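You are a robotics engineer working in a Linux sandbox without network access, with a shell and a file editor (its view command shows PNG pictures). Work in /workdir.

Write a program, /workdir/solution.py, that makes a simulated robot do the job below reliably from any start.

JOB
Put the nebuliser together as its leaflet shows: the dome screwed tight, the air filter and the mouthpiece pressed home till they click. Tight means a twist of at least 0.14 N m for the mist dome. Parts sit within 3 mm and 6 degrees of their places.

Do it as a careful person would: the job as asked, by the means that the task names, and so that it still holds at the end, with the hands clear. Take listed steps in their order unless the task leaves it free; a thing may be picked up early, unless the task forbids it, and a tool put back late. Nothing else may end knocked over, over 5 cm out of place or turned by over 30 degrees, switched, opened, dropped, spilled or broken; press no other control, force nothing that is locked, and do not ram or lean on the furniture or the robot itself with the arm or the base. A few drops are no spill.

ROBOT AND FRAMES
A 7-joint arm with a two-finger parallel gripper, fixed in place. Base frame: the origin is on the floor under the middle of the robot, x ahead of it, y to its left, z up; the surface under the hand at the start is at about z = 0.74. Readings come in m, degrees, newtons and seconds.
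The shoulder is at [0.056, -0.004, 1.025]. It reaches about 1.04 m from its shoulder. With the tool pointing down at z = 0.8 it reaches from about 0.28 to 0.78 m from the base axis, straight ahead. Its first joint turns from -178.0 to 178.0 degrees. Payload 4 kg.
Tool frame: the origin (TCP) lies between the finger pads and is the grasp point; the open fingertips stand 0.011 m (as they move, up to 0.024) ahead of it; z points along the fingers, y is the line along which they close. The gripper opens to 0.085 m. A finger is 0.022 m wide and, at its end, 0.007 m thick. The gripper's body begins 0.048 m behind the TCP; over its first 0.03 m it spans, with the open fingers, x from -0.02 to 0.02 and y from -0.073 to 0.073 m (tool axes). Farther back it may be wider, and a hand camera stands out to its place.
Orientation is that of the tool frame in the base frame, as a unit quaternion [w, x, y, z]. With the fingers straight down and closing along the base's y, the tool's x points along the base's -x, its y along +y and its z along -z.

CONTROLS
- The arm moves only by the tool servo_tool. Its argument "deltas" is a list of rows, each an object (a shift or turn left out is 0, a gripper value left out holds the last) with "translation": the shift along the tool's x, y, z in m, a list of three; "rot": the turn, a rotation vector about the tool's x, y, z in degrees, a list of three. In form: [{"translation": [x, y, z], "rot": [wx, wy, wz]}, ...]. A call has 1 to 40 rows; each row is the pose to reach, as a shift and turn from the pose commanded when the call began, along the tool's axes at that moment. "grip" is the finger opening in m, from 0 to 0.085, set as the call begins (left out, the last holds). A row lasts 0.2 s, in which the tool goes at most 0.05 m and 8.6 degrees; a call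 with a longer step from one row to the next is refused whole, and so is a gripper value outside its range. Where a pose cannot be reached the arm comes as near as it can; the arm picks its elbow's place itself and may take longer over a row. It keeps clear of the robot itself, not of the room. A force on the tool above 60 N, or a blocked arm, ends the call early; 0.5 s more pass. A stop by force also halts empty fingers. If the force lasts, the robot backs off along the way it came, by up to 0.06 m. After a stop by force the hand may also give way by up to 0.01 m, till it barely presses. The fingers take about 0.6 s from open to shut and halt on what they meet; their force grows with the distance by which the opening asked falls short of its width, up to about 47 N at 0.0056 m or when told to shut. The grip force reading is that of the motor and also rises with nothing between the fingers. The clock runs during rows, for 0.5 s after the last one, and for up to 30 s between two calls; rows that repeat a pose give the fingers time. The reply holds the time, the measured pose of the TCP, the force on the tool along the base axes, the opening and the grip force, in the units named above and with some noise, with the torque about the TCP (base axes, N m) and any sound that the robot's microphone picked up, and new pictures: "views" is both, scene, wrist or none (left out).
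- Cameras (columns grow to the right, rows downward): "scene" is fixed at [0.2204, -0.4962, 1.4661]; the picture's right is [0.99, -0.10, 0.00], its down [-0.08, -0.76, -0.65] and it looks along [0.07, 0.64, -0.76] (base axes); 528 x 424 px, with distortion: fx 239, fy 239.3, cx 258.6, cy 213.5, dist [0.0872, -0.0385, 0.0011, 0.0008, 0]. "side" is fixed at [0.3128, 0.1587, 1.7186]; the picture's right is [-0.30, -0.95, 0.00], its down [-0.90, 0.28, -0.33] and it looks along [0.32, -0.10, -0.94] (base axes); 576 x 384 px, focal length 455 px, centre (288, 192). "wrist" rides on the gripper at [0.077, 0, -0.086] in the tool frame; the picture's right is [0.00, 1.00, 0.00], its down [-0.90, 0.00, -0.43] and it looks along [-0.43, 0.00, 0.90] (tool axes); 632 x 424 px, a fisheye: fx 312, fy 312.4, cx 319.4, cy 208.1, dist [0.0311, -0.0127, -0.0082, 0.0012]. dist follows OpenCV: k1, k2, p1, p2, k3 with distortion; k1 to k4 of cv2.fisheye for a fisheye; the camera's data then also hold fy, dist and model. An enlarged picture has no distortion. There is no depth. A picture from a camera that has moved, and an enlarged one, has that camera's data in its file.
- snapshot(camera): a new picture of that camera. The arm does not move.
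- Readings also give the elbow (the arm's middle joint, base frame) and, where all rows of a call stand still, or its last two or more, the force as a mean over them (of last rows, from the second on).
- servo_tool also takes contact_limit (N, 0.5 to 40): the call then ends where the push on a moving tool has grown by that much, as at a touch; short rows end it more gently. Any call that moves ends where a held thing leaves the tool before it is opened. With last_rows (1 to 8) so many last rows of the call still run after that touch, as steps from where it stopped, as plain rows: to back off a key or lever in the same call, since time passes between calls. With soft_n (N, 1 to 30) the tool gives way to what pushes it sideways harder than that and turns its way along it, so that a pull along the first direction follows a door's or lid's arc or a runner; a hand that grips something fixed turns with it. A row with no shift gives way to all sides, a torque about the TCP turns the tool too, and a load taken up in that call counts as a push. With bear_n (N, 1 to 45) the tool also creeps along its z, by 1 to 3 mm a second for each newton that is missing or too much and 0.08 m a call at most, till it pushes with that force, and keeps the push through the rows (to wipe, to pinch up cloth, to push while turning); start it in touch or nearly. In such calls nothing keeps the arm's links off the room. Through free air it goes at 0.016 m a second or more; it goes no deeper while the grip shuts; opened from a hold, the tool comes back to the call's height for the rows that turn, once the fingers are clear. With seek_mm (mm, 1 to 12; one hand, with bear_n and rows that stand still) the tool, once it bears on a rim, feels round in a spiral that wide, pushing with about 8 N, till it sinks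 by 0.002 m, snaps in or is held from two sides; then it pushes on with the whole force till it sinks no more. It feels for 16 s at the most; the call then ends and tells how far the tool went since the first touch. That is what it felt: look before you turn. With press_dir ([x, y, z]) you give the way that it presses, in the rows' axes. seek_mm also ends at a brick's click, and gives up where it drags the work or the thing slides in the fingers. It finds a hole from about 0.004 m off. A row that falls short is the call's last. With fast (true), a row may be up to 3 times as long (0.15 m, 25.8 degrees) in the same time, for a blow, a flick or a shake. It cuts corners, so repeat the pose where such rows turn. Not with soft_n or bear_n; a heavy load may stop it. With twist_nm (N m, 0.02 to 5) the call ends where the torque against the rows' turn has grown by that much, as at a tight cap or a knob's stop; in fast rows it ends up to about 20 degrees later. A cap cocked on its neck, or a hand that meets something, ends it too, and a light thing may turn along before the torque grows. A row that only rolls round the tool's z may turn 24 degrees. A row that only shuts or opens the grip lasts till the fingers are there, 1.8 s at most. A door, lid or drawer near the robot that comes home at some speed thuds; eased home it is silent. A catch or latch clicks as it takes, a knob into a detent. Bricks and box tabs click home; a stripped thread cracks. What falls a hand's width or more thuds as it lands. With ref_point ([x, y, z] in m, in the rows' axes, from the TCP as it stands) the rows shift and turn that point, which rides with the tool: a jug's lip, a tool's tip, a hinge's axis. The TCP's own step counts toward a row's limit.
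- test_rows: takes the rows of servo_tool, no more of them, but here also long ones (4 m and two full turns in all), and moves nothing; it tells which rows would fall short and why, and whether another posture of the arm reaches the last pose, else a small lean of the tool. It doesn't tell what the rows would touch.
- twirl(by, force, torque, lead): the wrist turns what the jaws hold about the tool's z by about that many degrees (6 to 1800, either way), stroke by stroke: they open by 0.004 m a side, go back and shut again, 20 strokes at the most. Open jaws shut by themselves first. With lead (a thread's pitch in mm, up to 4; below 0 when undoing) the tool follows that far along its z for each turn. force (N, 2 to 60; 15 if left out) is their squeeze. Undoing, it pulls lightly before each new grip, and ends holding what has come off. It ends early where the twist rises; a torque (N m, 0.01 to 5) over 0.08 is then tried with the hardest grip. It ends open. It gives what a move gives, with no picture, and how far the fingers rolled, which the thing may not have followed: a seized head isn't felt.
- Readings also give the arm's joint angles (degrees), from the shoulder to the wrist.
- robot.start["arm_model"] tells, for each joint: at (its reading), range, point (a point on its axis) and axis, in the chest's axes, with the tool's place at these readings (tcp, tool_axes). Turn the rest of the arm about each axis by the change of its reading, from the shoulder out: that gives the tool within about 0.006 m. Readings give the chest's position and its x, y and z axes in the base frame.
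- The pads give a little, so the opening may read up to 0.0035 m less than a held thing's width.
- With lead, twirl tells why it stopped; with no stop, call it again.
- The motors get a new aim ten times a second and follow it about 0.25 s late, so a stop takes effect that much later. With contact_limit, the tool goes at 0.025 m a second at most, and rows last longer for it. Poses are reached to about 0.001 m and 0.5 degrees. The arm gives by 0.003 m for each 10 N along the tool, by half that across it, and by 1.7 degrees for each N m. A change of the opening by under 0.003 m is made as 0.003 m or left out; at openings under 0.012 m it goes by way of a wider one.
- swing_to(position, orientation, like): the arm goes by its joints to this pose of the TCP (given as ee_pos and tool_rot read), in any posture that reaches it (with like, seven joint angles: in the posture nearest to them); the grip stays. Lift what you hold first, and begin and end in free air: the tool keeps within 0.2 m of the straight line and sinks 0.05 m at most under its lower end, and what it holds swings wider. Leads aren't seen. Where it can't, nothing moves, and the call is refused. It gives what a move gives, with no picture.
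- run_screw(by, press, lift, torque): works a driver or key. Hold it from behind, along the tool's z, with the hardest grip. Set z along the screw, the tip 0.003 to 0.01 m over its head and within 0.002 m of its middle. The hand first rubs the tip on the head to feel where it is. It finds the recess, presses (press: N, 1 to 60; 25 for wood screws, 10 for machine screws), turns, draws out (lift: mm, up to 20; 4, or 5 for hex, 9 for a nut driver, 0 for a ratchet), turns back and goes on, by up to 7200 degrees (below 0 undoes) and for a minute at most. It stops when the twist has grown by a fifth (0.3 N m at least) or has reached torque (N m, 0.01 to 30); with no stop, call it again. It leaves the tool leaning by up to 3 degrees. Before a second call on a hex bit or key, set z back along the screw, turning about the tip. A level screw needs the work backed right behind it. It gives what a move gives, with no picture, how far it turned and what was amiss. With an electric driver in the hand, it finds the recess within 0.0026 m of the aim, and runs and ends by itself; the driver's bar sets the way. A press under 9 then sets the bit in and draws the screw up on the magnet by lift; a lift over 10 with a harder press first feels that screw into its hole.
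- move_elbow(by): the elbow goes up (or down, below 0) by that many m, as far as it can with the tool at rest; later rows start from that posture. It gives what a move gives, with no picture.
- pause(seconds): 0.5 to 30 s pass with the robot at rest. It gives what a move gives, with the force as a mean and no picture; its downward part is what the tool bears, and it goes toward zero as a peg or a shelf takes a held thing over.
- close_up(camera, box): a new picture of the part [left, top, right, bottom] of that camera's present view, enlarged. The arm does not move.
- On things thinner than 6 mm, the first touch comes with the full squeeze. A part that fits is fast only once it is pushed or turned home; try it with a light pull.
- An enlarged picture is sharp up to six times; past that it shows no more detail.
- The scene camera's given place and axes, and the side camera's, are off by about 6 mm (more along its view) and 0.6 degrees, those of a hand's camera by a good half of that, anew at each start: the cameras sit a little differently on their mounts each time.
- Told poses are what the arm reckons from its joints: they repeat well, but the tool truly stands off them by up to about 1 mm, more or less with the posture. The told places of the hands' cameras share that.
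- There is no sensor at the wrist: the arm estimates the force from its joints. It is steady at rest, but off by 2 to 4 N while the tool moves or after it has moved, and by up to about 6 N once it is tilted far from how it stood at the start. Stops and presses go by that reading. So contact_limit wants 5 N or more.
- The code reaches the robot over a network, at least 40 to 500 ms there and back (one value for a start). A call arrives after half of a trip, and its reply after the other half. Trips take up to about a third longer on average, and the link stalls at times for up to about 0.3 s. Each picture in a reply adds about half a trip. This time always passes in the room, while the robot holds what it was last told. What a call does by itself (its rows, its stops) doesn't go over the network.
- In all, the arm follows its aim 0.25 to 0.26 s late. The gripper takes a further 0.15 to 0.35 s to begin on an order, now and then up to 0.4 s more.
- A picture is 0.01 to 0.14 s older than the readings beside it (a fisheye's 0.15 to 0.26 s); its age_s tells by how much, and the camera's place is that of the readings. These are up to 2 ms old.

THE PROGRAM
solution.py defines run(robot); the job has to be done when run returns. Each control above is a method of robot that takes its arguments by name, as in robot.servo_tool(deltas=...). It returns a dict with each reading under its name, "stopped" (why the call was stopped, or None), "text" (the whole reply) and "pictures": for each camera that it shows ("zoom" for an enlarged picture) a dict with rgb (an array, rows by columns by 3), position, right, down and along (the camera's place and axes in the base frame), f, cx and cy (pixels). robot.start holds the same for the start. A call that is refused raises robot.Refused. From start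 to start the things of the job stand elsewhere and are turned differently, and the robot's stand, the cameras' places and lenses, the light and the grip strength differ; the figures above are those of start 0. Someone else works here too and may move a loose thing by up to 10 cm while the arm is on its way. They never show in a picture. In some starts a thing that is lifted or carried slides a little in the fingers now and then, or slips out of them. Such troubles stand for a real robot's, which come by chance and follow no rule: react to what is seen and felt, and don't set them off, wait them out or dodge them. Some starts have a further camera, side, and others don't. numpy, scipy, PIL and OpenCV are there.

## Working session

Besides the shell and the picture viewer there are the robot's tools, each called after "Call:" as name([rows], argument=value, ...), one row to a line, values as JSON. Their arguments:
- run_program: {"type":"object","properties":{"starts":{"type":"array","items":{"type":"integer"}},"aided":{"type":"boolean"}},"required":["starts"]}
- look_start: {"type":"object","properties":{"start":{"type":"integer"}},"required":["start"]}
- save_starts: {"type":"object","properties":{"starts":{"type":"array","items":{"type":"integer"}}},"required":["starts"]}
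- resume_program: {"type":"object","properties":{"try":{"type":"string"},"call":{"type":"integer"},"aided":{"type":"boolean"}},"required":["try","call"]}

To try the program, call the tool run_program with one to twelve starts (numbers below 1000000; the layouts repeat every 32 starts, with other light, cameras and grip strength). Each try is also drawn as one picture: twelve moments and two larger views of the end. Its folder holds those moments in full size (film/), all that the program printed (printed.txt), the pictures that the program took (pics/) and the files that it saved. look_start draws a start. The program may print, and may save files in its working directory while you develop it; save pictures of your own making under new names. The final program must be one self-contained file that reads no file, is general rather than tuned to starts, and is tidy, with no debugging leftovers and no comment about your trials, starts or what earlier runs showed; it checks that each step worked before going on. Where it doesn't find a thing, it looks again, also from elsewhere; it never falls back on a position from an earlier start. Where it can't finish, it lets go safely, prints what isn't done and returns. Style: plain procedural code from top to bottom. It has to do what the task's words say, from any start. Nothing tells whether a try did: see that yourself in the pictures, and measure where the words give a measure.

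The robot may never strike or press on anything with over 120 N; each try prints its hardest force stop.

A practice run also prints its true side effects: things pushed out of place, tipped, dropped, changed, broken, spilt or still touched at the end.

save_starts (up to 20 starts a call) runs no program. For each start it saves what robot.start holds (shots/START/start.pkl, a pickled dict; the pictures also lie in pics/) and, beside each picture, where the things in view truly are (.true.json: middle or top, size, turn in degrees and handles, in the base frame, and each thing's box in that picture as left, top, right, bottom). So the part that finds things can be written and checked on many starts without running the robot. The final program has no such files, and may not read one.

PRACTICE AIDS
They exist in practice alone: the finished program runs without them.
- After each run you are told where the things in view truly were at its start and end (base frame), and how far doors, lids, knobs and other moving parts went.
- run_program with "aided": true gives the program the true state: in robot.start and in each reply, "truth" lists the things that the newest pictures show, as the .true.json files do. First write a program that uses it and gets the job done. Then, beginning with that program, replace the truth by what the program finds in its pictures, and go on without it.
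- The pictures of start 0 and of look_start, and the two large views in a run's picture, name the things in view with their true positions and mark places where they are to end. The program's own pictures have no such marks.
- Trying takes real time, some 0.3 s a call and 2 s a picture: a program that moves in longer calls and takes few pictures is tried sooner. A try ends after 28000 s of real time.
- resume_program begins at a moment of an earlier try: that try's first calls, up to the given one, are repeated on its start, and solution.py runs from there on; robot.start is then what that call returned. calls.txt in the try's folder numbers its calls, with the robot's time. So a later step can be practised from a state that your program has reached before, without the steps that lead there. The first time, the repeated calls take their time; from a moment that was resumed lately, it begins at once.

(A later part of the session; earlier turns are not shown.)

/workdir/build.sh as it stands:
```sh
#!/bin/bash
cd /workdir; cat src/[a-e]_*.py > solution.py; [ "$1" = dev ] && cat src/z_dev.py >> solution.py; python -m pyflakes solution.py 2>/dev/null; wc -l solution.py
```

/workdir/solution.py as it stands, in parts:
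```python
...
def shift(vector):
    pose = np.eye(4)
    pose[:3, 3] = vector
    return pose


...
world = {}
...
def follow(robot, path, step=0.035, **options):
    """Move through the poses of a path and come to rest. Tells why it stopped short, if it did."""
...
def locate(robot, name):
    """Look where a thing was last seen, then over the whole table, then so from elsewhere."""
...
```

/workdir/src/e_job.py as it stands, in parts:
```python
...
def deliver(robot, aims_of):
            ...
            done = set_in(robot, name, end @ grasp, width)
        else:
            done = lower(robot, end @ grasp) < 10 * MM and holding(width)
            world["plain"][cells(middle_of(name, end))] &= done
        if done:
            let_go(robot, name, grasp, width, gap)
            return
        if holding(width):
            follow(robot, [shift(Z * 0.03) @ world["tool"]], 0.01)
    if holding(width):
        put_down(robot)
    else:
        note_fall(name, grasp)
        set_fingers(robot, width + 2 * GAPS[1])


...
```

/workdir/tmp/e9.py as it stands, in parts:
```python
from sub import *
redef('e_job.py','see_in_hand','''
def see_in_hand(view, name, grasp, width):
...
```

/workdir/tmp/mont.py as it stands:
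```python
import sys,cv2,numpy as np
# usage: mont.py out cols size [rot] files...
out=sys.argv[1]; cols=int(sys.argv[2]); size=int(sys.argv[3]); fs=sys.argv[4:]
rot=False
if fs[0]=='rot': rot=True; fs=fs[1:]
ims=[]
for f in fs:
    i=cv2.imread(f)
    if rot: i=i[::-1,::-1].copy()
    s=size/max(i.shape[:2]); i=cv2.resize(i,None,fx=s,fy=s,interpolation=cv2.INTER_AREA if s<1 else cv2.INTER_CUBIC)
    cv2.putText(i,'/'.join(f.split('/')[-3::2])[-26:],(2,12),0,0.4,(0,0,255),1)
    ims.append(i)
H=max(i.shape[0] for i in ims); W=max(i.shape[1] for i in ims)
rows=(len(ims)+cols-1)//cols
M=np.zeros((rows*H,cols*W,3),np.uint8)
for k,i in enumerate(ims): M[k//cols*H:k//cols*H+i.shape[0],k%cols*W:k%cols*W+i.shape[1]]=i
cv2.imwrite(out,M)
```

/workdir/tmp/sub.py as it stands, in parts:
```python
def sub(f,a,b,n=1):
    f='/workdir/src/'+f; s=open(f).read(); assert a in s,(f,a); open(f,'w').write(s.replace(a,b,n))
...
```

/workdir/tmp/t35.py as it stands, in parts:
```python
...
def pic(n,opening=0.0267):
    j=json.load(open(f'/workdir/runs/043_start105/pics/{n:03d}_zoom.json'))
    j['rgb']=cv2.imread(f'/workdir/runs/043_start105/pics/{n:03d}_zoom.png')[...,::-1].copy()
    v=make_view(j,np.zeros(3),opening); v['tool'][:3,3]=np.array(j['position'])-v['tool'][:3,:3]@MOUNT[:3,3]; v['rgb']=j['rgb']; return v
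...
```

```bash
cd /workdir && for s in 119 63 53 106; do echo "== $s"; grep -E "INJECT|(seen|UNSEEN) nebuliser|< set_in|< feel|twists" runs/056_start$s/log.txt | sed -E 's/^ +//; s/ pic.*//' | cut -c1-90 | tr '\n' '|'; echo; done; ./build.sh && cp solution.py tmp/final_057.py && grep -c "INJECT\|DEV" solution.py; md5sum solution.py
```

```text
== 119
seen nebuliser 0.90|INJECT air filter -21.6|seen nebuliser 0.81|< set_in True 0s|INJECT medicine cup -15.6|seen nebuliser 0.80|< set_in True 0s|INJECT mist baffle -21.0|seen nebuliser 0.86|< set_in True 0s|INJECT mist dome -14.9|< set_in False 0s|seen nebuliser 0.77|< set_in True 0s|seen nebuliser 0.98|twists [0.04, -0.02, -0.04, -0.02, 0.17, 0.17, 0.15, 0.21, 0.22, 0.15, 0.29, 0.59, 0.54]|INJECT mouthpiece -13.8|< set_in True 0s|
== 63
seen nebuliser 0.92|INJECT air filter 17.0|< feel_for_opening None 0s|< set_in False 0s|< feel_for_opening None 0s|< set_in False 0s|seen nebuliser 0.85|< set_in True 0s|INJECT medicine cup -20.5|seen nebuliser 0.84|< set_in True 0s|INJECT mist baffle 18.8|seen nebuliser 0.79|< set_in True 0s|INJECT mist dome -18.2|seen nebuliser 0.87|< set_in True 0s|seen nebuliser 0.99|twists [0.03, -0.01, -0.02, 0.02, 0.28, 0.26, 0.29, 0.24, 0.22, 0.26, 0.27, 0.55, 0.71]|INJECT mouthpiece 12.9|< set_in True 0s|
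== 53
seen nebuliser 0.90|INJECT air filter -44.4|seen nebuliser 0.91|< set_in True 0s|INJECT medicine cup -14.1|seen nebuliser 0.81|< set_in True 0s|INJECT mist baffle 13.8|seen nebuliser 0.84|< set_in True 0s|INJECT mist dome -16.7|seen nebuliser 0.86|< feel_for_opening None 0s|< set_in True 0s|seen nebuliser 0.99|twists [-0.12, -0.18, -0.13, -0.02, 0.28, 0.27, 0.24, 0.14, 0.09, 0.23, 0.52, 0.64]|INJECT mouthpiece 19.7|seen nebuliser 0.93|< set_in True 0s|
== 106
seen nebuliser 0.91|INJECT air filter -33.6|seen nebuliser 0.91|< set_in True 0s|INJECT medicine cup 14.7|seen nebuliser 0.74|< set_in True 0s|INJECT mist baffle 16.3|seen nebuliser 0.85|< set_in True 0s|INJECT mist dome -15.8|< set_in True 0s|seen nebuliser 0.94|twists [-0.07, -0.11, -0.12, -0.1, 0.16, 0.13, 0.19, 0.23, 0.27, 0.55, 0.64]|INJECT mouthpiece -15.2|seen nebuliser 0.87|< set_in True 0s|
1638 solution.py
0
c51fbf7ea9831d3a2019f4af7590b4ef  solution.py
```

```bash
cd /workdir/tmp && python - <<'E'
from sub import *
sub('e_job.py','''            follow(robot, [shift(Z * 0.03) @ world["tool"]], 0.01)
''','''            follow(robot, [shift(Z * 0.03) @ world["tool"]], 0.01)
            located = home and locate(robot, "nebuliser")
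''')
E
cd /workdir && ./build.sh && diff tmp/final_057.py solution.py; cp solution.py tmp/final_057.py; md5sum solution.py; sed -n '/^def deliver/,/^def roll/p' solution.py
```

```text
1639 solution.py
1510a1511
>             located = home and locate(robot, "nebuliser")
94cdc0dacc95a197ce39880537950832  solution.py
def deliver(robot, aims_of):
    """Carry the held part to the first aim that can be served, put it there and let go."""
    name, grasp, width, gap, origin = world["held"]
    located = False
    for attempt in range(8):
        if not holding(width):
            break
        mend_posture(robot)
        map_heights()
        choice = choose_end(robot, name, grasp, width, aims_of(name) if attempt < 4 else table_aims(name))
        end, gap, home = choice or (origin, gap, False)
        load = load_of(name, grasp)
        if not travel(robot, raised([end @ grasp], width, load)[0], load) or not holding(width):
            continue
        spot = (middle_of(name, end) + middle_of(name, world["tool"] @ inverse(grasp))) / 2
        view = look_at(robot, spot, 0.09 if home else 0.06)
        rating, seen = see_in_hand(view, name, grasp, width)
        if home and rating < 0.48:
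            aims_of = table_aims
            continue
        if rating < 0.3:
            break
        slid = np.linalg.norm(turn_of(inverse(grasp) @ seen)) > 5 or np.abs(seen - grasp)[:3, 3].max() > 5 * MM
        grasp = seen
        world["held"] = (name, grasp, width, gap, origin)
        if slid:
            print(f"The {name} slid in the fingers; aiming anew.")
            continue
        if home:
            end = seat_in_view(view, name, grasp, end, located)
            if end is None:
                located = locate(robot, "nebuliser")
                aims_of = aims_of if located else table_aims
                continue
            done = set_in(robot, name, end @ grasp, width)
        else:
            done = lower(robot, end @ grasp) < 10 * MM and holding(width)
            world["plain"][cells(middle_of(name, end))] &= done
        if done:
            let_go(robot, name, grasp, width, gap)
            return
        if holding(width):
            follow(robot, [shift(Z * 0.03) @ world["tool"]], 0.01)
            located = home and locate(robot, "nebuliser")
    if holding(width):
        put_down(robot)
    else:
        note_fall(name, grasp)
        set_fingers(robot, width + 2 * GAPS[1])


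def roll(robot):
```

Call:
run_program(starts=[130,131,132,133,134,135,136,137,138,139,140,141])

```text
start 130: the program ran to its end; ended at 1017 s after 495 calls; force stops 0; side effects: none; picture: runs/057_start130/film.png
truly, at the start (base frame, m): nebuliser middle [0.535, -0.097, 0.781], turned -87.0 degrees; medicine cup middle [0.651, 0.1, 0.76], turned -170.0 degrees; mist baffle middle [0.508, 0.222, 0.754], turned 4.0 degrees; air filter middle [0.658, 0.011, 0.754], turned -152.0 degrees; mist dome middle [0.639, -0.296, 0.769], turned 48.0 degrees; mouthpiece middle [0.464, -0.361, 0.752], turned -157.0 degrees; drying peg middle [0.485, -0.271, 0.752], turned -124.0 degrees
truly, at the end (base frame, m): nebuliser middle [0.534, -0.097, 0.781], turned -88.0 degrees; medicine cup middle [0.539, -0.057, 0.816], turned 151.0 degrees; mist baffle middle [0.539, -0.057, 0.843], turned -38.0 degrees; air filter middle [0.562, -0.154, 0.81], turned 165.0 degrees; mist dome middle [0.538, -0.057, 0.852], turned 75.0 degrees; mouthpiece middle [0.531, -0.057, 0.907], turned -88.0 degrees; drying peg middle [0.485, -0.271, 0.752], turned -124.0 degrees
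The mouthpiece slid in the fingers; aiming anew.
The mouthpiece slid in the fingers; aiming anew.
The nebuliser is assembled.

start 131: the program ran to its end; ended at 2913 s after 1375 calls; force stops 0; side effects: none; picture: runs/057_start131/film.png
truly, at the start (base frame, m): nebuliser middle [0.637, -0.067, 0.781], turned -44.0 degrees; medicine cup middle [0.626, 0.224, 0.76], turned -74.0 degrees; mist baffle middle [0.716, 0.127, 0.754], turned -30.0 degrees; air filter middle [0.639, 0.106, 0.754], turned -18.0 degrees; mist dome middle [0.682, -0.338, 0.769], turned -53.0 degrees; mouthpiece middle [0.687, -0.3, 0.752], turned -114.0 degrees; drying peg middle [0.565, -0.28, 0.752], turned -90.0 degrees
truly, at the end (base frame, m): nebuliser middle [0.718, -0.12, 0.781], turned -44.0 degrees; medicine cup middle [0.693, -0.089, 0.816], turned -119.0 degrees; mist baffle middle [0.694, -0.089, 0.843], turned -98.0 degrees; air filter middle [0.778, -0.142, 0.81], turned -43.0 degrees; mist dome middle [0.692, -0.089, 0.852], turned 118.0 degrees; mouthpiece middle [0.688, -0.094, 0.907], turned -44.0 degrees
The medicine cup slid in the fingers; aiming anew.
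The mist baffle slipped out of the fingers; looking for it.
The mist baffle slipped out of the fingers; looking for it.
The mist baffle slipped out of the fingers; looking for it.
The mist baffle slipped out of the fingers; looking for it.
The mist baffle slipped out of the fingers; looking for it.
The mouthpiece slid in the fingers; aiming anew.
The nebuliser is assembled.

start 132: the program ran to its end; ended at 1143 s after 563 calls; force stops 0; side effects: none; picture: runs/057_start132/film.png
truly, at the start (base frame, m): nebuliser middle [0.586, -0.004, 0.781], turned 92.0 degrees; medicine cup middle [0.711, 0.134, 0.76], turned 126.0 degrees; mist baffle middle [0.593, 0.312, 0.754], turned -66.0 degrees; air filter middle [0.74, 0.014, 0.754], turned 105.0 degrees; mist dome middle [0.718, -0.216, 0.769], turned -12.0 degrees; mouthpiece middle [0.498, 0.103, 0.752], turned -112.0 degrees; drying peg middle [0.515, -0.18, 0.752], turned -90.0 degrees; blue lead middle [0.647, 0.424, 0.743]
truly, at the end (base frame, m): nebuliser middle [0.585, -0.003, 0.781], turned 86.0 degrees; medicine cup middle [0.578, -0.042, 0.816], turned 77.0 degrees; mist baffle middle [0.578, -0.041, 0.843], turned -55.0 degrees; air filter middle [0.563, 0.057, 0.81], turned 116.0 degrees; mist dome middle [0.578, -0.042, 0.852], turned 86.0 degrees; mouthpiece middle [0.585, -0.043, 0.907], turned 86.0 degrees; drying peg middle [0.515, -0.18, 0.752], turned -90.0 degrees
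The mouthpiece slid in the fingers; aiming anew.
The nebuliser is assembled.

start 133: the program ran to its end; ended at 1084 s after 521 calls; force stops 0; side effects: none; picture: runs/057_start133/film.png
truly, at the start (base frame, m): nebuliser middle [0.536, -0.036, 0.781], turned 161.0 degrees; medicine cup middle [0.565, 0.135, 0.76], turned 30.0 degrees; mist baffle middle [0.564, 0.295, 0.754], turned -1.0 degrees; air filter middle [0.649, 0.274, 0.754], turned 150.0 degrees; mist dome middle [0.645, -0.287, 0.769], turned -24.0 degrees; mouthpiece middle [0.66, -0.228, 0.752], turned -99.0 degrees; yellow lead middle [0.492, 0.467, 0.743]; blue lead middle [0.597, 0.374, 0.743]; yellow plug middle [0.598, 0.441, 0.746], turned -90.0 degrees; yellow plug middle [0.598, 0.493, 0.746], turned -90.0 degrees; blue plug middle [0.703, 0.349, 0.746], turned -90.0 degrees
truly, at the end (base frame, m): nebuliser middle [0.536, -0.036, 0.781], turned 160.0 degrees; medicine cup middle [0.573, -0.054, 0.816], turned 10.0 degrees; mist baffle middle [0.573, -0.054, 0.843], turned -18.0 degrees; air filter middle [0.473, -0.041, 0.81], turned 145.0 degrees; mist dome middle [0.572, -0.054, 0.852], turned -88.0 degrees; mouthpiece middle [0.575, -0.048, 0.907], turned 160.0 degrees; drying peg middle [0.465, -0.23, 0.752], turned -90.0 degrees; nebuliser leaflet middle [0.792, 0.007, 0.873], turned -90.0 degrees
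The mouthpiece slid in the fingers; aiming anew.
The nebuliser is assembled.

start 134: the program ran to its end; ended at 972 s after 451 calls; force stops 0; side effects: none; picture: runs/057_start134/film.png
truly, at the start (base frame, m): nebuliser middle [0.681, -0.043, 0.781], turned -100.0 degrees; medicine cup middle [0.535, 0.094, 0.76], turned -133.0 degrees; mist baffle middle [0.631, 0.297, 0.754], turned 4.0 degrees; air filter middle [0.615, 0.123, 0.754], turned 53.0 degrees; mist dome middle [0.673, -0.228, 0.769], turned 11.0 degrees; mouthpiece middle [0.618, -0.29, 0.752], turned 105.0 degrees; drying peg middle [0.565, -0.23, 0.752], turned -90.0 degrees
truly, at the end (base frame, m): nebuliser middle [0.681, -0.043, 0.781], turned -101.0 degrees; medicine cup middle [0.693, -0.004, 0.816], turned -129.0 degrees; mist baffle middle [0.694, -0.005, 0.843], turned -21.0 degrees; air filter middle [0.696, -0.104, 0.81], turned -2.0 degrees; mist dome middle [0.693, -0.004, 0.852], turned 132.0 degrees; mouthpiece middle [0.687, -0.003, 0.907], turned -101.0 degrees; drying peg middle [0.565, -0.23, 0.752], turned -90.0 degrees
The nebuliser is assembled.

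start 135: the program ran to its end; ended at 884 s after 469 calls; force stops 0; side effects: none; picture: runs/057_start135/film.png
truly, at the start (base frame, m): nebuliser middle [0.565, -0.095, 0.781], turned 85.0 degrees; medicine cup middle [0.524, 0.313, 0.76], turned 166.0 degrees; mist baffle middle [0.677, 0.107, 0.754], turned 15.0 degrees; air filter middle [0.458, -0.197, 0.754], turned -72.0 degrees; mist dome middle [0.717, -0.021, 0.769], turned -30.0 degrees; mouthpiece middle [0.546, -0.394, 0.752], turned -101.0 degrees; yellow lead middle [0.542, 0.417, 0.743]; blue lead middle [0.647, 0.324, 0.743]; yellow plug middle [0.648, 0.391, 0.746], turned -90.0 degrees; yellow plug middle [0.648, 0.443, 0.746], turned -90.0 degrees; blue plug middle [0.753, 0.299, 0.746], turned -90.0 degrees; blue plug middle [0.753, 0.351, 0.746], turned -90.0 degrees
truly, at the end (base frame, m): nebuliser middle [0.565, -0.094, 0.781], turned 79.0 degrees; medicine cup middle [0.553, -0.133, 0.816], turned 110.0 degrees; mist baffle middle [0.552, -0.132, 0.843], turned -41.0 degrees; air filter middle [0.55, -0.032, 0.81], turned -68.0 degrees; mist dome middle [0.552, -0.132, 0.852], turned 34.0 degrees; mouthpiece middle [0.559, -0.133, 0.907], turned 79.0 degrees; drying peg middle [0.515, -0.28, 0.752], turned -90.0 degrees
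The nebuliser is assembled.

start 136: the program ran to its end; ended at 1055 s after 489 calls; force stops 0; side effects: none; picture: runs/057_start136/film.png
truly, at the start (base frame, m): nebuliser middle [0.583, -0.108, 0.781], turned 165.0 degrees; medicine cup middle [0.683, 0.082, 0.76], turned -70.0 degrees; mist baffle middle [0.605, 0.076, 0.754], turned 35.0 degrees; air filter middle [0.488, 0.064, 0.754], turned 93.0 degrees; mist dome middle [0.714, -0.323, 0.769], turned 15.0 degrees; mouthpiece middle [0.512, -0.21, 0.752], turned 99.0 degrees
truly, at the end (base frame, m): nebuliser middle [0.582, -0.108, 0.781], turned 163.0 degrees; medicine cup middle [0.619, -0.124, 0.816], turned -86.0 degrees; mist baffle middle [0.619, -0.125, 0.843], turned 25.0 degrees; air filter middle [0.519, -0.115, 0.81], turned 77.0 degrees; mist dome middle [0.619, -0.124, 0.852], turned 101.0 degrees; mouthpiece middle [0.621, -0.117, 0.907], turned 163.0 degrees
The mist dome slid in the fingers; aiming anew.
The mouthpiece slid in the fingers; aiming anew.
The nebuliser is assembled.

start 137: the program ran to its end; ended at 975 s after 483 calls; force stops 0; side effects: none; picture: runs/057_start137/film.png
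truly, at the start (base frame, m): nebuliser middle [0.617, 0.006, 0.781], turned 68.0 degrees; medicine cup middle [0.733, 0.261, 0.76], turned -69.0 degrees; mist baffle middle [0.778, 0.142, 0.754], turned -88.0 degrees; air filter middle [0.761, -0.043, 0.754], turned 162.0 degrees; mist dome middle [0.731, -0.255, 0.769], turned 53.0 degrees; mouthpiece middle [0.579, -0.24, 0.754], turned 96.0 degrees; drying peg middle [0.565, -0.18, 0.752], turned -90.0 degrees
truly, at the end (base frame, m): nebuliser middle [0.617, 0.007, 0.781], turned 67.0 degrees; medicine cup middle [0.598, -0.028, 0.816], turned -79.0 degrees; mist baffle middle [0.597, -0.028, 0.843], turned -81.0 degrees; air filter middle [0.615, 0.07, 0.81], turned 170.0 degrees; mist dome middle [0.597, -0.028, 0.852], turned -97.0 degrees; mouthpiece middle [0.603, -0.031, 0.907], turned 67.0 degrees; drying peg middle [0.565, -0.18, 0.752], turned -90.0 degrees
The nebuliser is assembled.

start 138: the program ran to its end; ended at 948 s after 482 calls; force stops 0; side effects: none; picture: runs/057_start138/film.png
truly, at the start (base frame, m): nebuliser middle [0.584, -0.03, 0.781], turned -20.0 degrees; medicine cup middle [0.547, 0.124, 0.76], turned 79.0 degrees; mist baffle middle [0.688, 0.121, 0.754], turned 118.0 degrees; air filter middle [0.498, 0.204, 0.754], turned -35.0 degrees; mist dome middle [0.63, -0.207, 0.769], turned 102.0 degrees; mouthpiece middle [0.444, -0.341, 0.752], turned 109.0 degrees; blue lead middle [0.647, 0.324, 0.743]
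truly, at the end (base frame, m): nebuliser middle [0.584, -0.03, 0.781], turned -21.0 degrees; medicine cup middle [0.549, -0.011, 0.816], turned 58.0 degrees; mist baffle middle [0.549, -0.011, 0.843], turned 127.0 degrees; air filter middle [0.648, -0.026, 0.81], turned -55.0 degrees; mist dome middle [0.548, -0.011, 0.852], turned 104.0 degrees; mouthpiece middle [0.546, -0.017, 0.907], turned -20.0 degrees; drying peg middle [0.515, -0.28, 0.752], turned -90.0 degrees
The nebuliser is assembled.

start 139: the program ran to its end; ended at 953 s after 510 calls; force stops 0; side effects: none; picture: runs/057_start139/film.png
truly, at the start (base frame, m): nebuliser middle [0.578, 0.025, 0.781], turned 152.0 degrees; medicine cup middle [0.542, 0.274, 0.76], turned -92.0 degrees; mist baffle middle [0.414, -0.027, 0.754], turned -90.0 degrees; air filter middle [0.412, 0.088, 0.754], turned 66.0 degrees; mist dome middle [0.504, -0.126, 0.769], turned 139.0 degrees; mouthpiece middle [0.642, -0.157, 0.752], turned -101.0 degrees; drying peg middle [0.465, -0.23, 0.752], turned -90.0 degrees; nebuliser leaflet middle [0.821, 0.059, 0.873], turned -92.0 degrees
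truly, at the end (base frame, m): nebuliser middle [0.579, 0.026, 0.781], turned 151.0 degrees; medicine cup middle [0.612, 0.002, 0.816], turned -121.0 degrees; mist baffle middle [0.612, 0.002, 0.843], turned -119.0 degrees; air filter middle [0.516, 0.031, 0.81], turned 36.0 degrees; mist dome middle [0.612, 0.002, 0.852], turned -108.0 degrees; mouthpiece middle [0.615, 0.008, 0.907], turned 152.0 degrees; drying peg middle [0.465, -0.23, 0.752], turned -90.0 degrees
The nebuliser is assembled.

start 140: the program ran to its end; ended at 1022 s after 517 calls; force stops 0; side effects: none; picture: runs/057_start140/film.png
truly, at the start (base frame, m): nebuliser middle [0.662, -0.253, 0.781], turned 84.0 degrees; medicine cup middle [0.745, 0.177, 0.76], turned 80.0 degrees; mist baffle middle [0.485, 0.234, 0.754], turned 169.0 degrees; air filter middle [0.57, 0.141, 0.754], turned -150.0 degrees; mist dome middle [0.617, -0.05, 0.769], turned -175.0 degrees; mouthpiece middle [0.71, 0.018, 0.752], turned -74.0 degrees; blue lead middle [0.647, 0.374, 0.743]; yellow lead middle [0.542, 0.467, 0.743]; yellow plug middle [0.648, 0.441, 0.746], turned -90.0 degrees
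truly, at the end (base frame, m): nebuliser middle [0.662, -0.253, 0.781], turned 84.0 degrees; medicine cup middle [0.653, -0.292, 0.816], turned 44.0 degrees; mist baffle middle [0.652, -0.292, 0.843], turned 93.0 degrees; air filter middle [0.642, -0.192, 0.81], turned 157.0 degrees; mist dome middle [0.652, -0.292, 0.852], turned -96.0 degrees; mouthpiece middle [0.659, -0.293, 0.907], turned 84.0 degrees; drying peg middle [0.515, -0.23, 0.752], turned -90.0 degrees
The mouthpiece slipped out of the fingers; looking for it.
The nebuliser is assembled.

start 141: the program ran to its end; ended at 829 s after 445 calls; force stops 0; side effects: none; picture: runs/057_start141/film.png
truly, at the start (base frame, m): nebuliser middle [0.552, -0.029, 0.781], turned -87.0 degrees; medicine cup middle [0.483, 0.347, 0.76], turned -127.0 degrees; mist baffle middle [0.526, 0.166, 0.754], turned 79.0 degrees; air filter middle [0.588, 0.224, 0.754], turned 52.0 degrees; mist dome middle [0.65, -0.251, 0.769], turned -165.0 degrees; mouthpiece middle [0.661, 0.068, 0.752], turned 175.0 degrees; drying peg middle [0.515, -0.18, 0.752], turned -90.0 degrees
truly, at the end (base frame, m): nebuliser middle [0.552, -0.029, 0.781], turned -88.0 degrees; medicine cup middle [0.556, 0.011, 0.816], turned -111.0 degrees; mist baffle middle [0.556, 0.011, 0.843], turned 100.0 degrees; air filter middle [0.58, -0.086, 0.81], turned 9.0 degrees; mist dome middle [0.556, 0.011, 0.852], turned -130.0 degrees; mouthpiece middle [0.549, 0.011, 0.907], turned -89.0 degrees; drying peg middle [0.515, -0.18, 0.752], turned -90.0 degrees
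The mist baffle slipped out of the fingers; looking for it.
The mist dome slid in the fingers; aiming anew.
The nebuliser is assembled.
```

View /workdir/runs/057_start131/film.png

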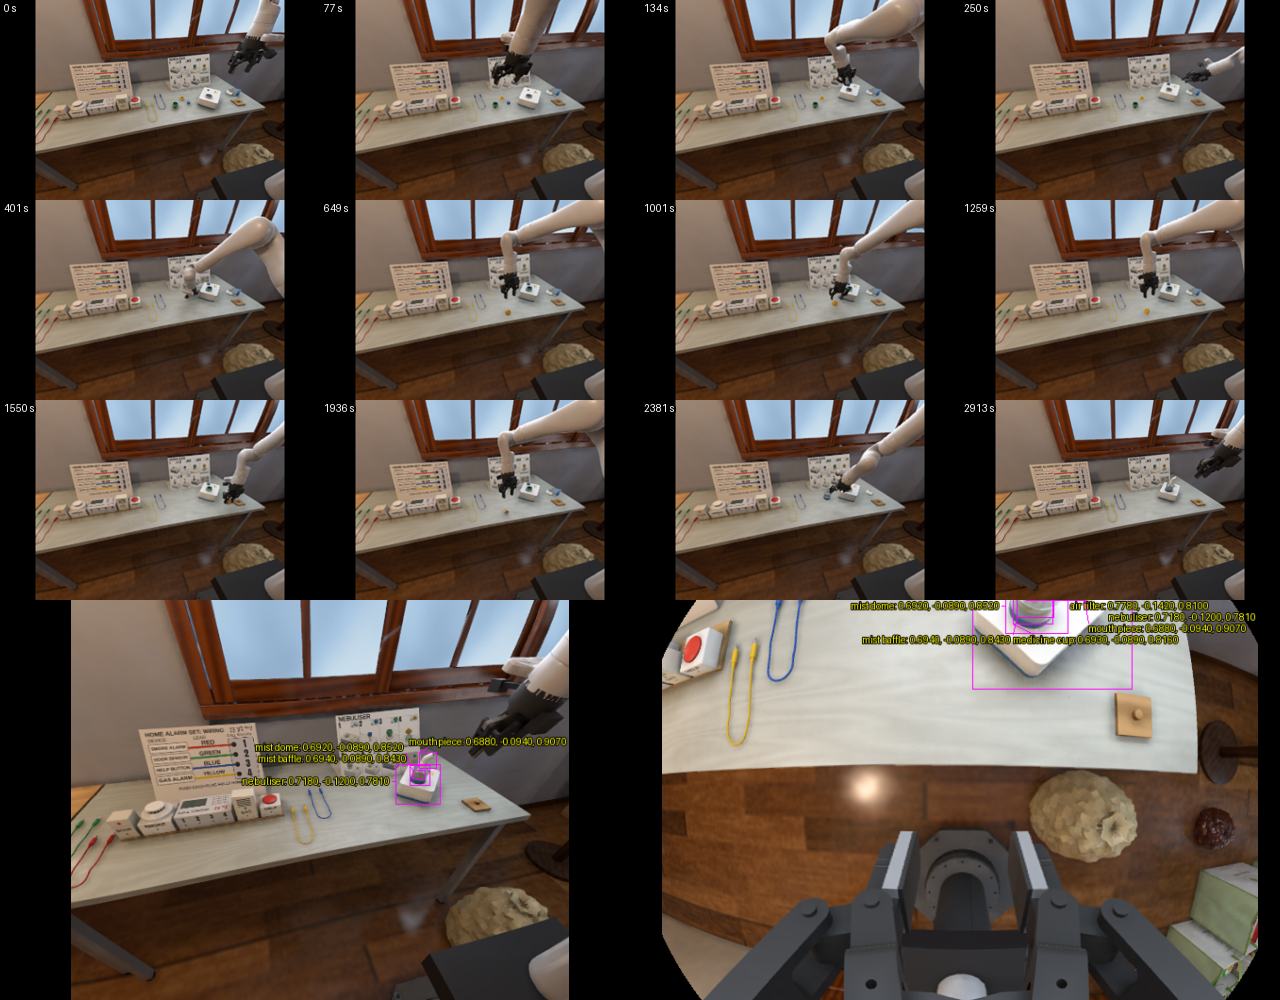

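```bash
cd /workdir; md5sum solution.py; P=runs/057_start131/pics; ls $P | grep zoom.png | sort -n | tr '\n' ' ' | sed 's/_zoom.png//g'; echo; grep -n -E "twirl|swing_to" runs/057_start131/calls.txt | cut -d: -f2 | tr '\n' ';'
```

```text
94cdc0dacc95a197ce39880537950832  solution.py
005 008 009 012 020 023 025 028 030 033 040 044 049 054 061 073 077 082 087 089 091 094 096 098 104 109 113 138 142 148 152 159 170 175 186 190 194 200 206 221 225 234 244 256 260 268 279 289 293 300 310 322 326 334 344 355 359 366 376 388 392 400 409 420 425 432 442 453 457 465 476 488 492 499 510 520 524 531 541 552 556 564 574 584 588 596 606 616 620 627 637 648 652 660 669 680 684 692 706 710 719 732 742 746 752 762 774 778 785 795 806 810 816 825 835 839 846 856 867 871 878 888 899 903 910 920 933 937 944 953 964 969 976 991 995 1004 1014 1024 1028 1034 1048 1052 1058 1073 1077 1083 1092 1102 1106 1110 1112 1114 1116 1118 1120 1125 1129 1137 1148 1159 1164 1171 1182 1193 1200 1206 1216 1227 1233 1238 1263 1267 1271 1276 1280 1282 1284 1286 1288 1290 1295 1299 1306 1316 1327 1331 1338 1350 1362 1366 1372 1382 1386 1403 1407 1415 1436 1440 
2 9.7 s swing_to;14 30.0 s swing_to;68 143.5 s swing_to;1046 2222.6 s swing_to;1178 2534.7 s twirl;1213 2587.3 s swing_to;1375 2913.3 s swing_to;
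```

```bash
cd /workdir && P=runs/057_start131/pics; f=""; for n in 221 225 234 244 256 260 268 279 289 293 300 310 322 326 334 344 355 359 366 376 388 392 400 409 420 425 432 442 453 457 465 476; do f="$f $P/${n}_zoom.png"; done; python tmp/mont.py tmp/m.png 8 230 $f
```

```text
(no output)
```

View /workdir/tmp/m.png

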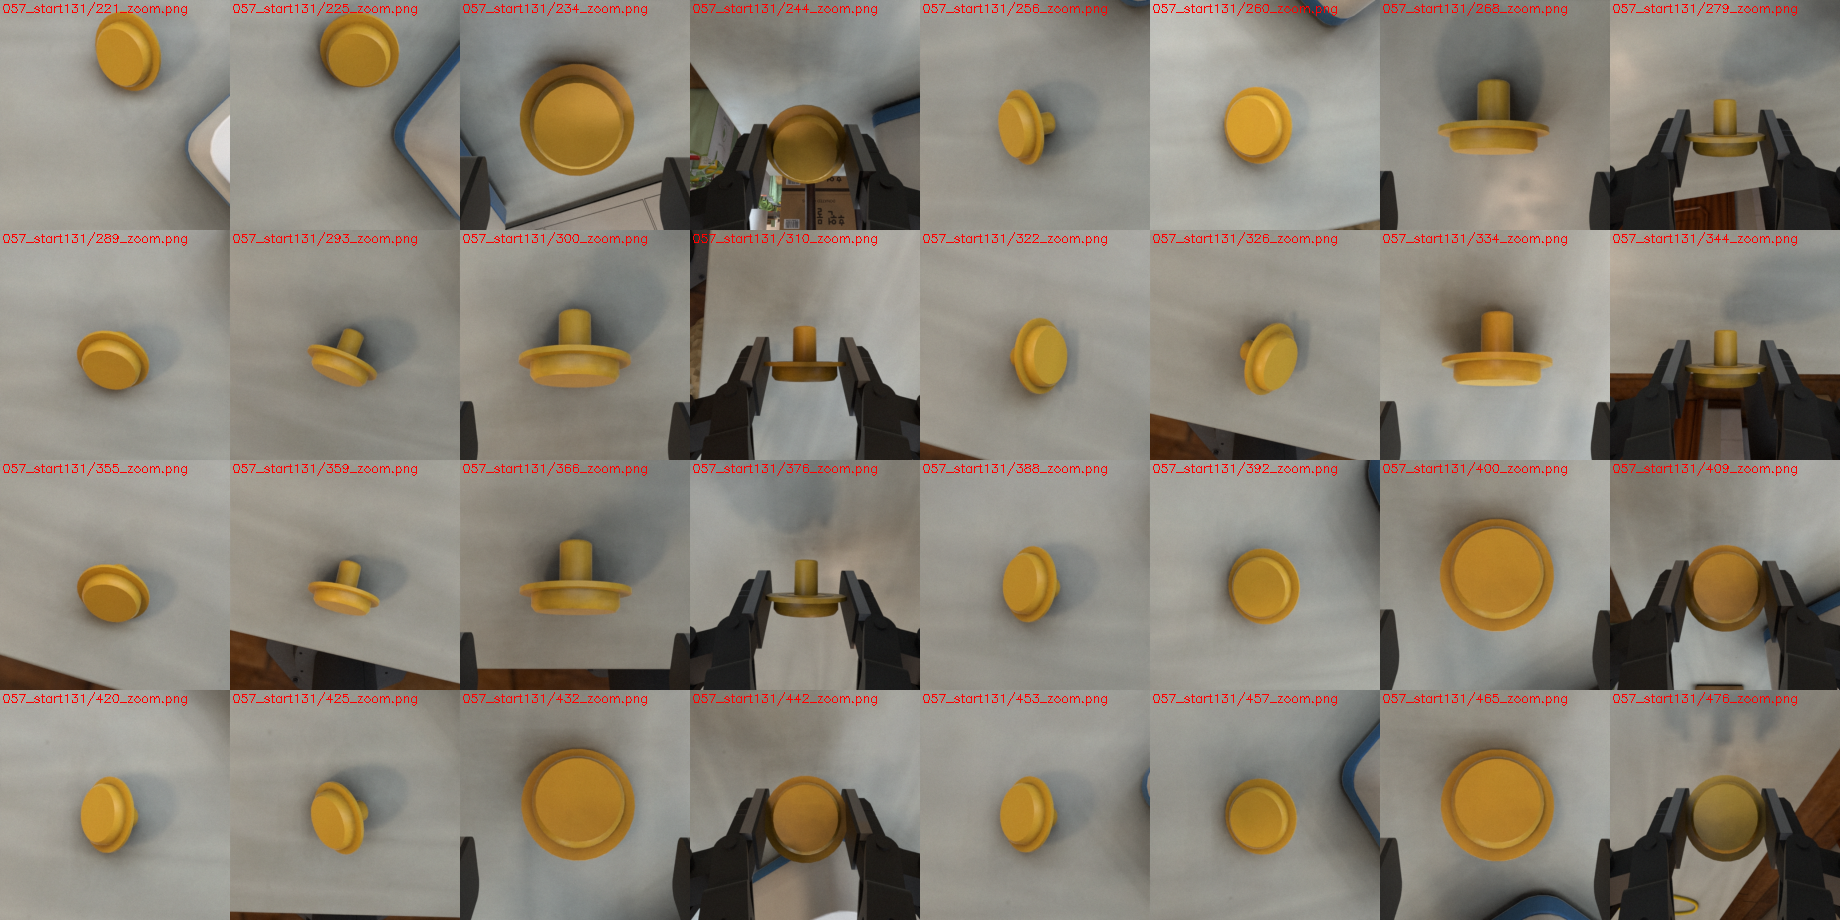

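```bash
cd /workdir/tmp && cat t23.py; ls ../exp; cat ../exp/s4.py 2>/dev/null | head -50; P=../runs/057_start131/pics; f=""; for n in 194 200 206 221 964 969 976 991 995 1004 1014 1024 1028 1034 1048 1052 1058 1073 1077 1083 1092 1102 1106 1110; do f="$f $P/${n}_zoom.png"; done; python mont.py m.png 8 230 $f
```

```text
from vlib import *
cv2.setNumThreads(1)
old=False
if old:
    src=open('src_034/c_plan.py').read(); exec(src[src.index('def table_aim'):src.index('def viewpoints')])
ims=[]; tot=[]
for s in range(int(sys.argv[1]),32,2):
    V,T=setup(s); world['poses']=pickle.load(open(f'poses{s}.pkl','rb')); map_table([V[f's{i}'] for i in range(6)]); world['fitted']=[]
    line=f'{s:2d}'; t0=time.time(); legs=[]; risk=0
    for name in PARTS:
        first=world['poses'][name]
        if name in ('mist dome','mouthpiece'):
            set_pose(name,world['poses'][name]); line+=f' |{name[-3:]}'; world['dead ends']=[]; nd=0
            for k in range(5):
                plan_ahead(name); line+='*'*(len(world['dead ends'])-nd); nd=len(world['dead ends']); pose=world['poses'][name]
                for n,aim in enumerate(aims_for(name)):
                    M=moves(name,pose,aim)
                    if M: break
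                if not M: line+=' NONE'; break
                c,pose,g,w,e=M[0]; lv=tightness((pose@g)[None],w,way_back(name,g,w))[0]
                a,b=middle_of(name,pose),middle_of(name,e); x=exposure(a,b[None,:2])[0]; legs.append((name,a,b))
                if name=='mouthpiece': risk+=x
                line+=f' {"HSLLL"[n]}{c:.1f}(w{w*1000:.0f} {tilt_of(pose@g):.0f}/{tilt_of(e@g):.0f}{"t"*lv} {x*100:.0f})'
                set_pose(name,e)
                if aim['home']: break
        world['poses'][name]=seat_of(name)
        if not old:
            m=np.zeros(MAP_SIZE,np.uint8); m[cells(place(first,SHAPES[name]['hull']))]=1
            if name!='mouthpiece': world['plain']|=(cv2.dilate(m,disc(31))>0)&(world['inland']>0)
    tot.append(risk); print(line,f'{time.time()-t0:.0f}s',flush=True)
    map_heights(); H=world['heights'][2]
    im=np.zeros((*MAP_SIZE,3),np.uint8); im[world['plain']]=200; im[(H>TABLE+MM)&(H<TABLE+.2695)]=(255,150,150)
    for name,a,b in legs:
        cv2.arrowedLine(im,tuple(int(v) for v in cells(a))[::-1],tuple(int(v) for v in cells(b))[::-1],(0,0,255) if name=='mouthpiece' else (0,140,0),3)
    ims.append(im[::-1,::-1][50:450,100:680])
print(np.mean(tot)); mont(ims,6,300,labels=range(int(sys.argv[1]),32,2),out=f'm{sys.argv[1]}.png')
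c1.py
e1.py
e2.py
e3.py
e4.py
e5.py
e6.py
e7.py
e8.py
h.py
s1.py
s2.py
s3.py
s4.py
s5.py
s6.py
def run(robot):
    world["slipped"]=False
    note(robot.start); w=world["opening"]
    for s in (1,2,3,3,4,5,6,8,8,10,12,14):
        set_fingers(robot,w+0.012); o=world["opening"]
        set_fingers(robot,w-s*MM)
        r=robot.pause(seconds=.5); print(s,"open err %.1f"%((o-w-0.012)*1000),r["width"],r["finger_force"])
```

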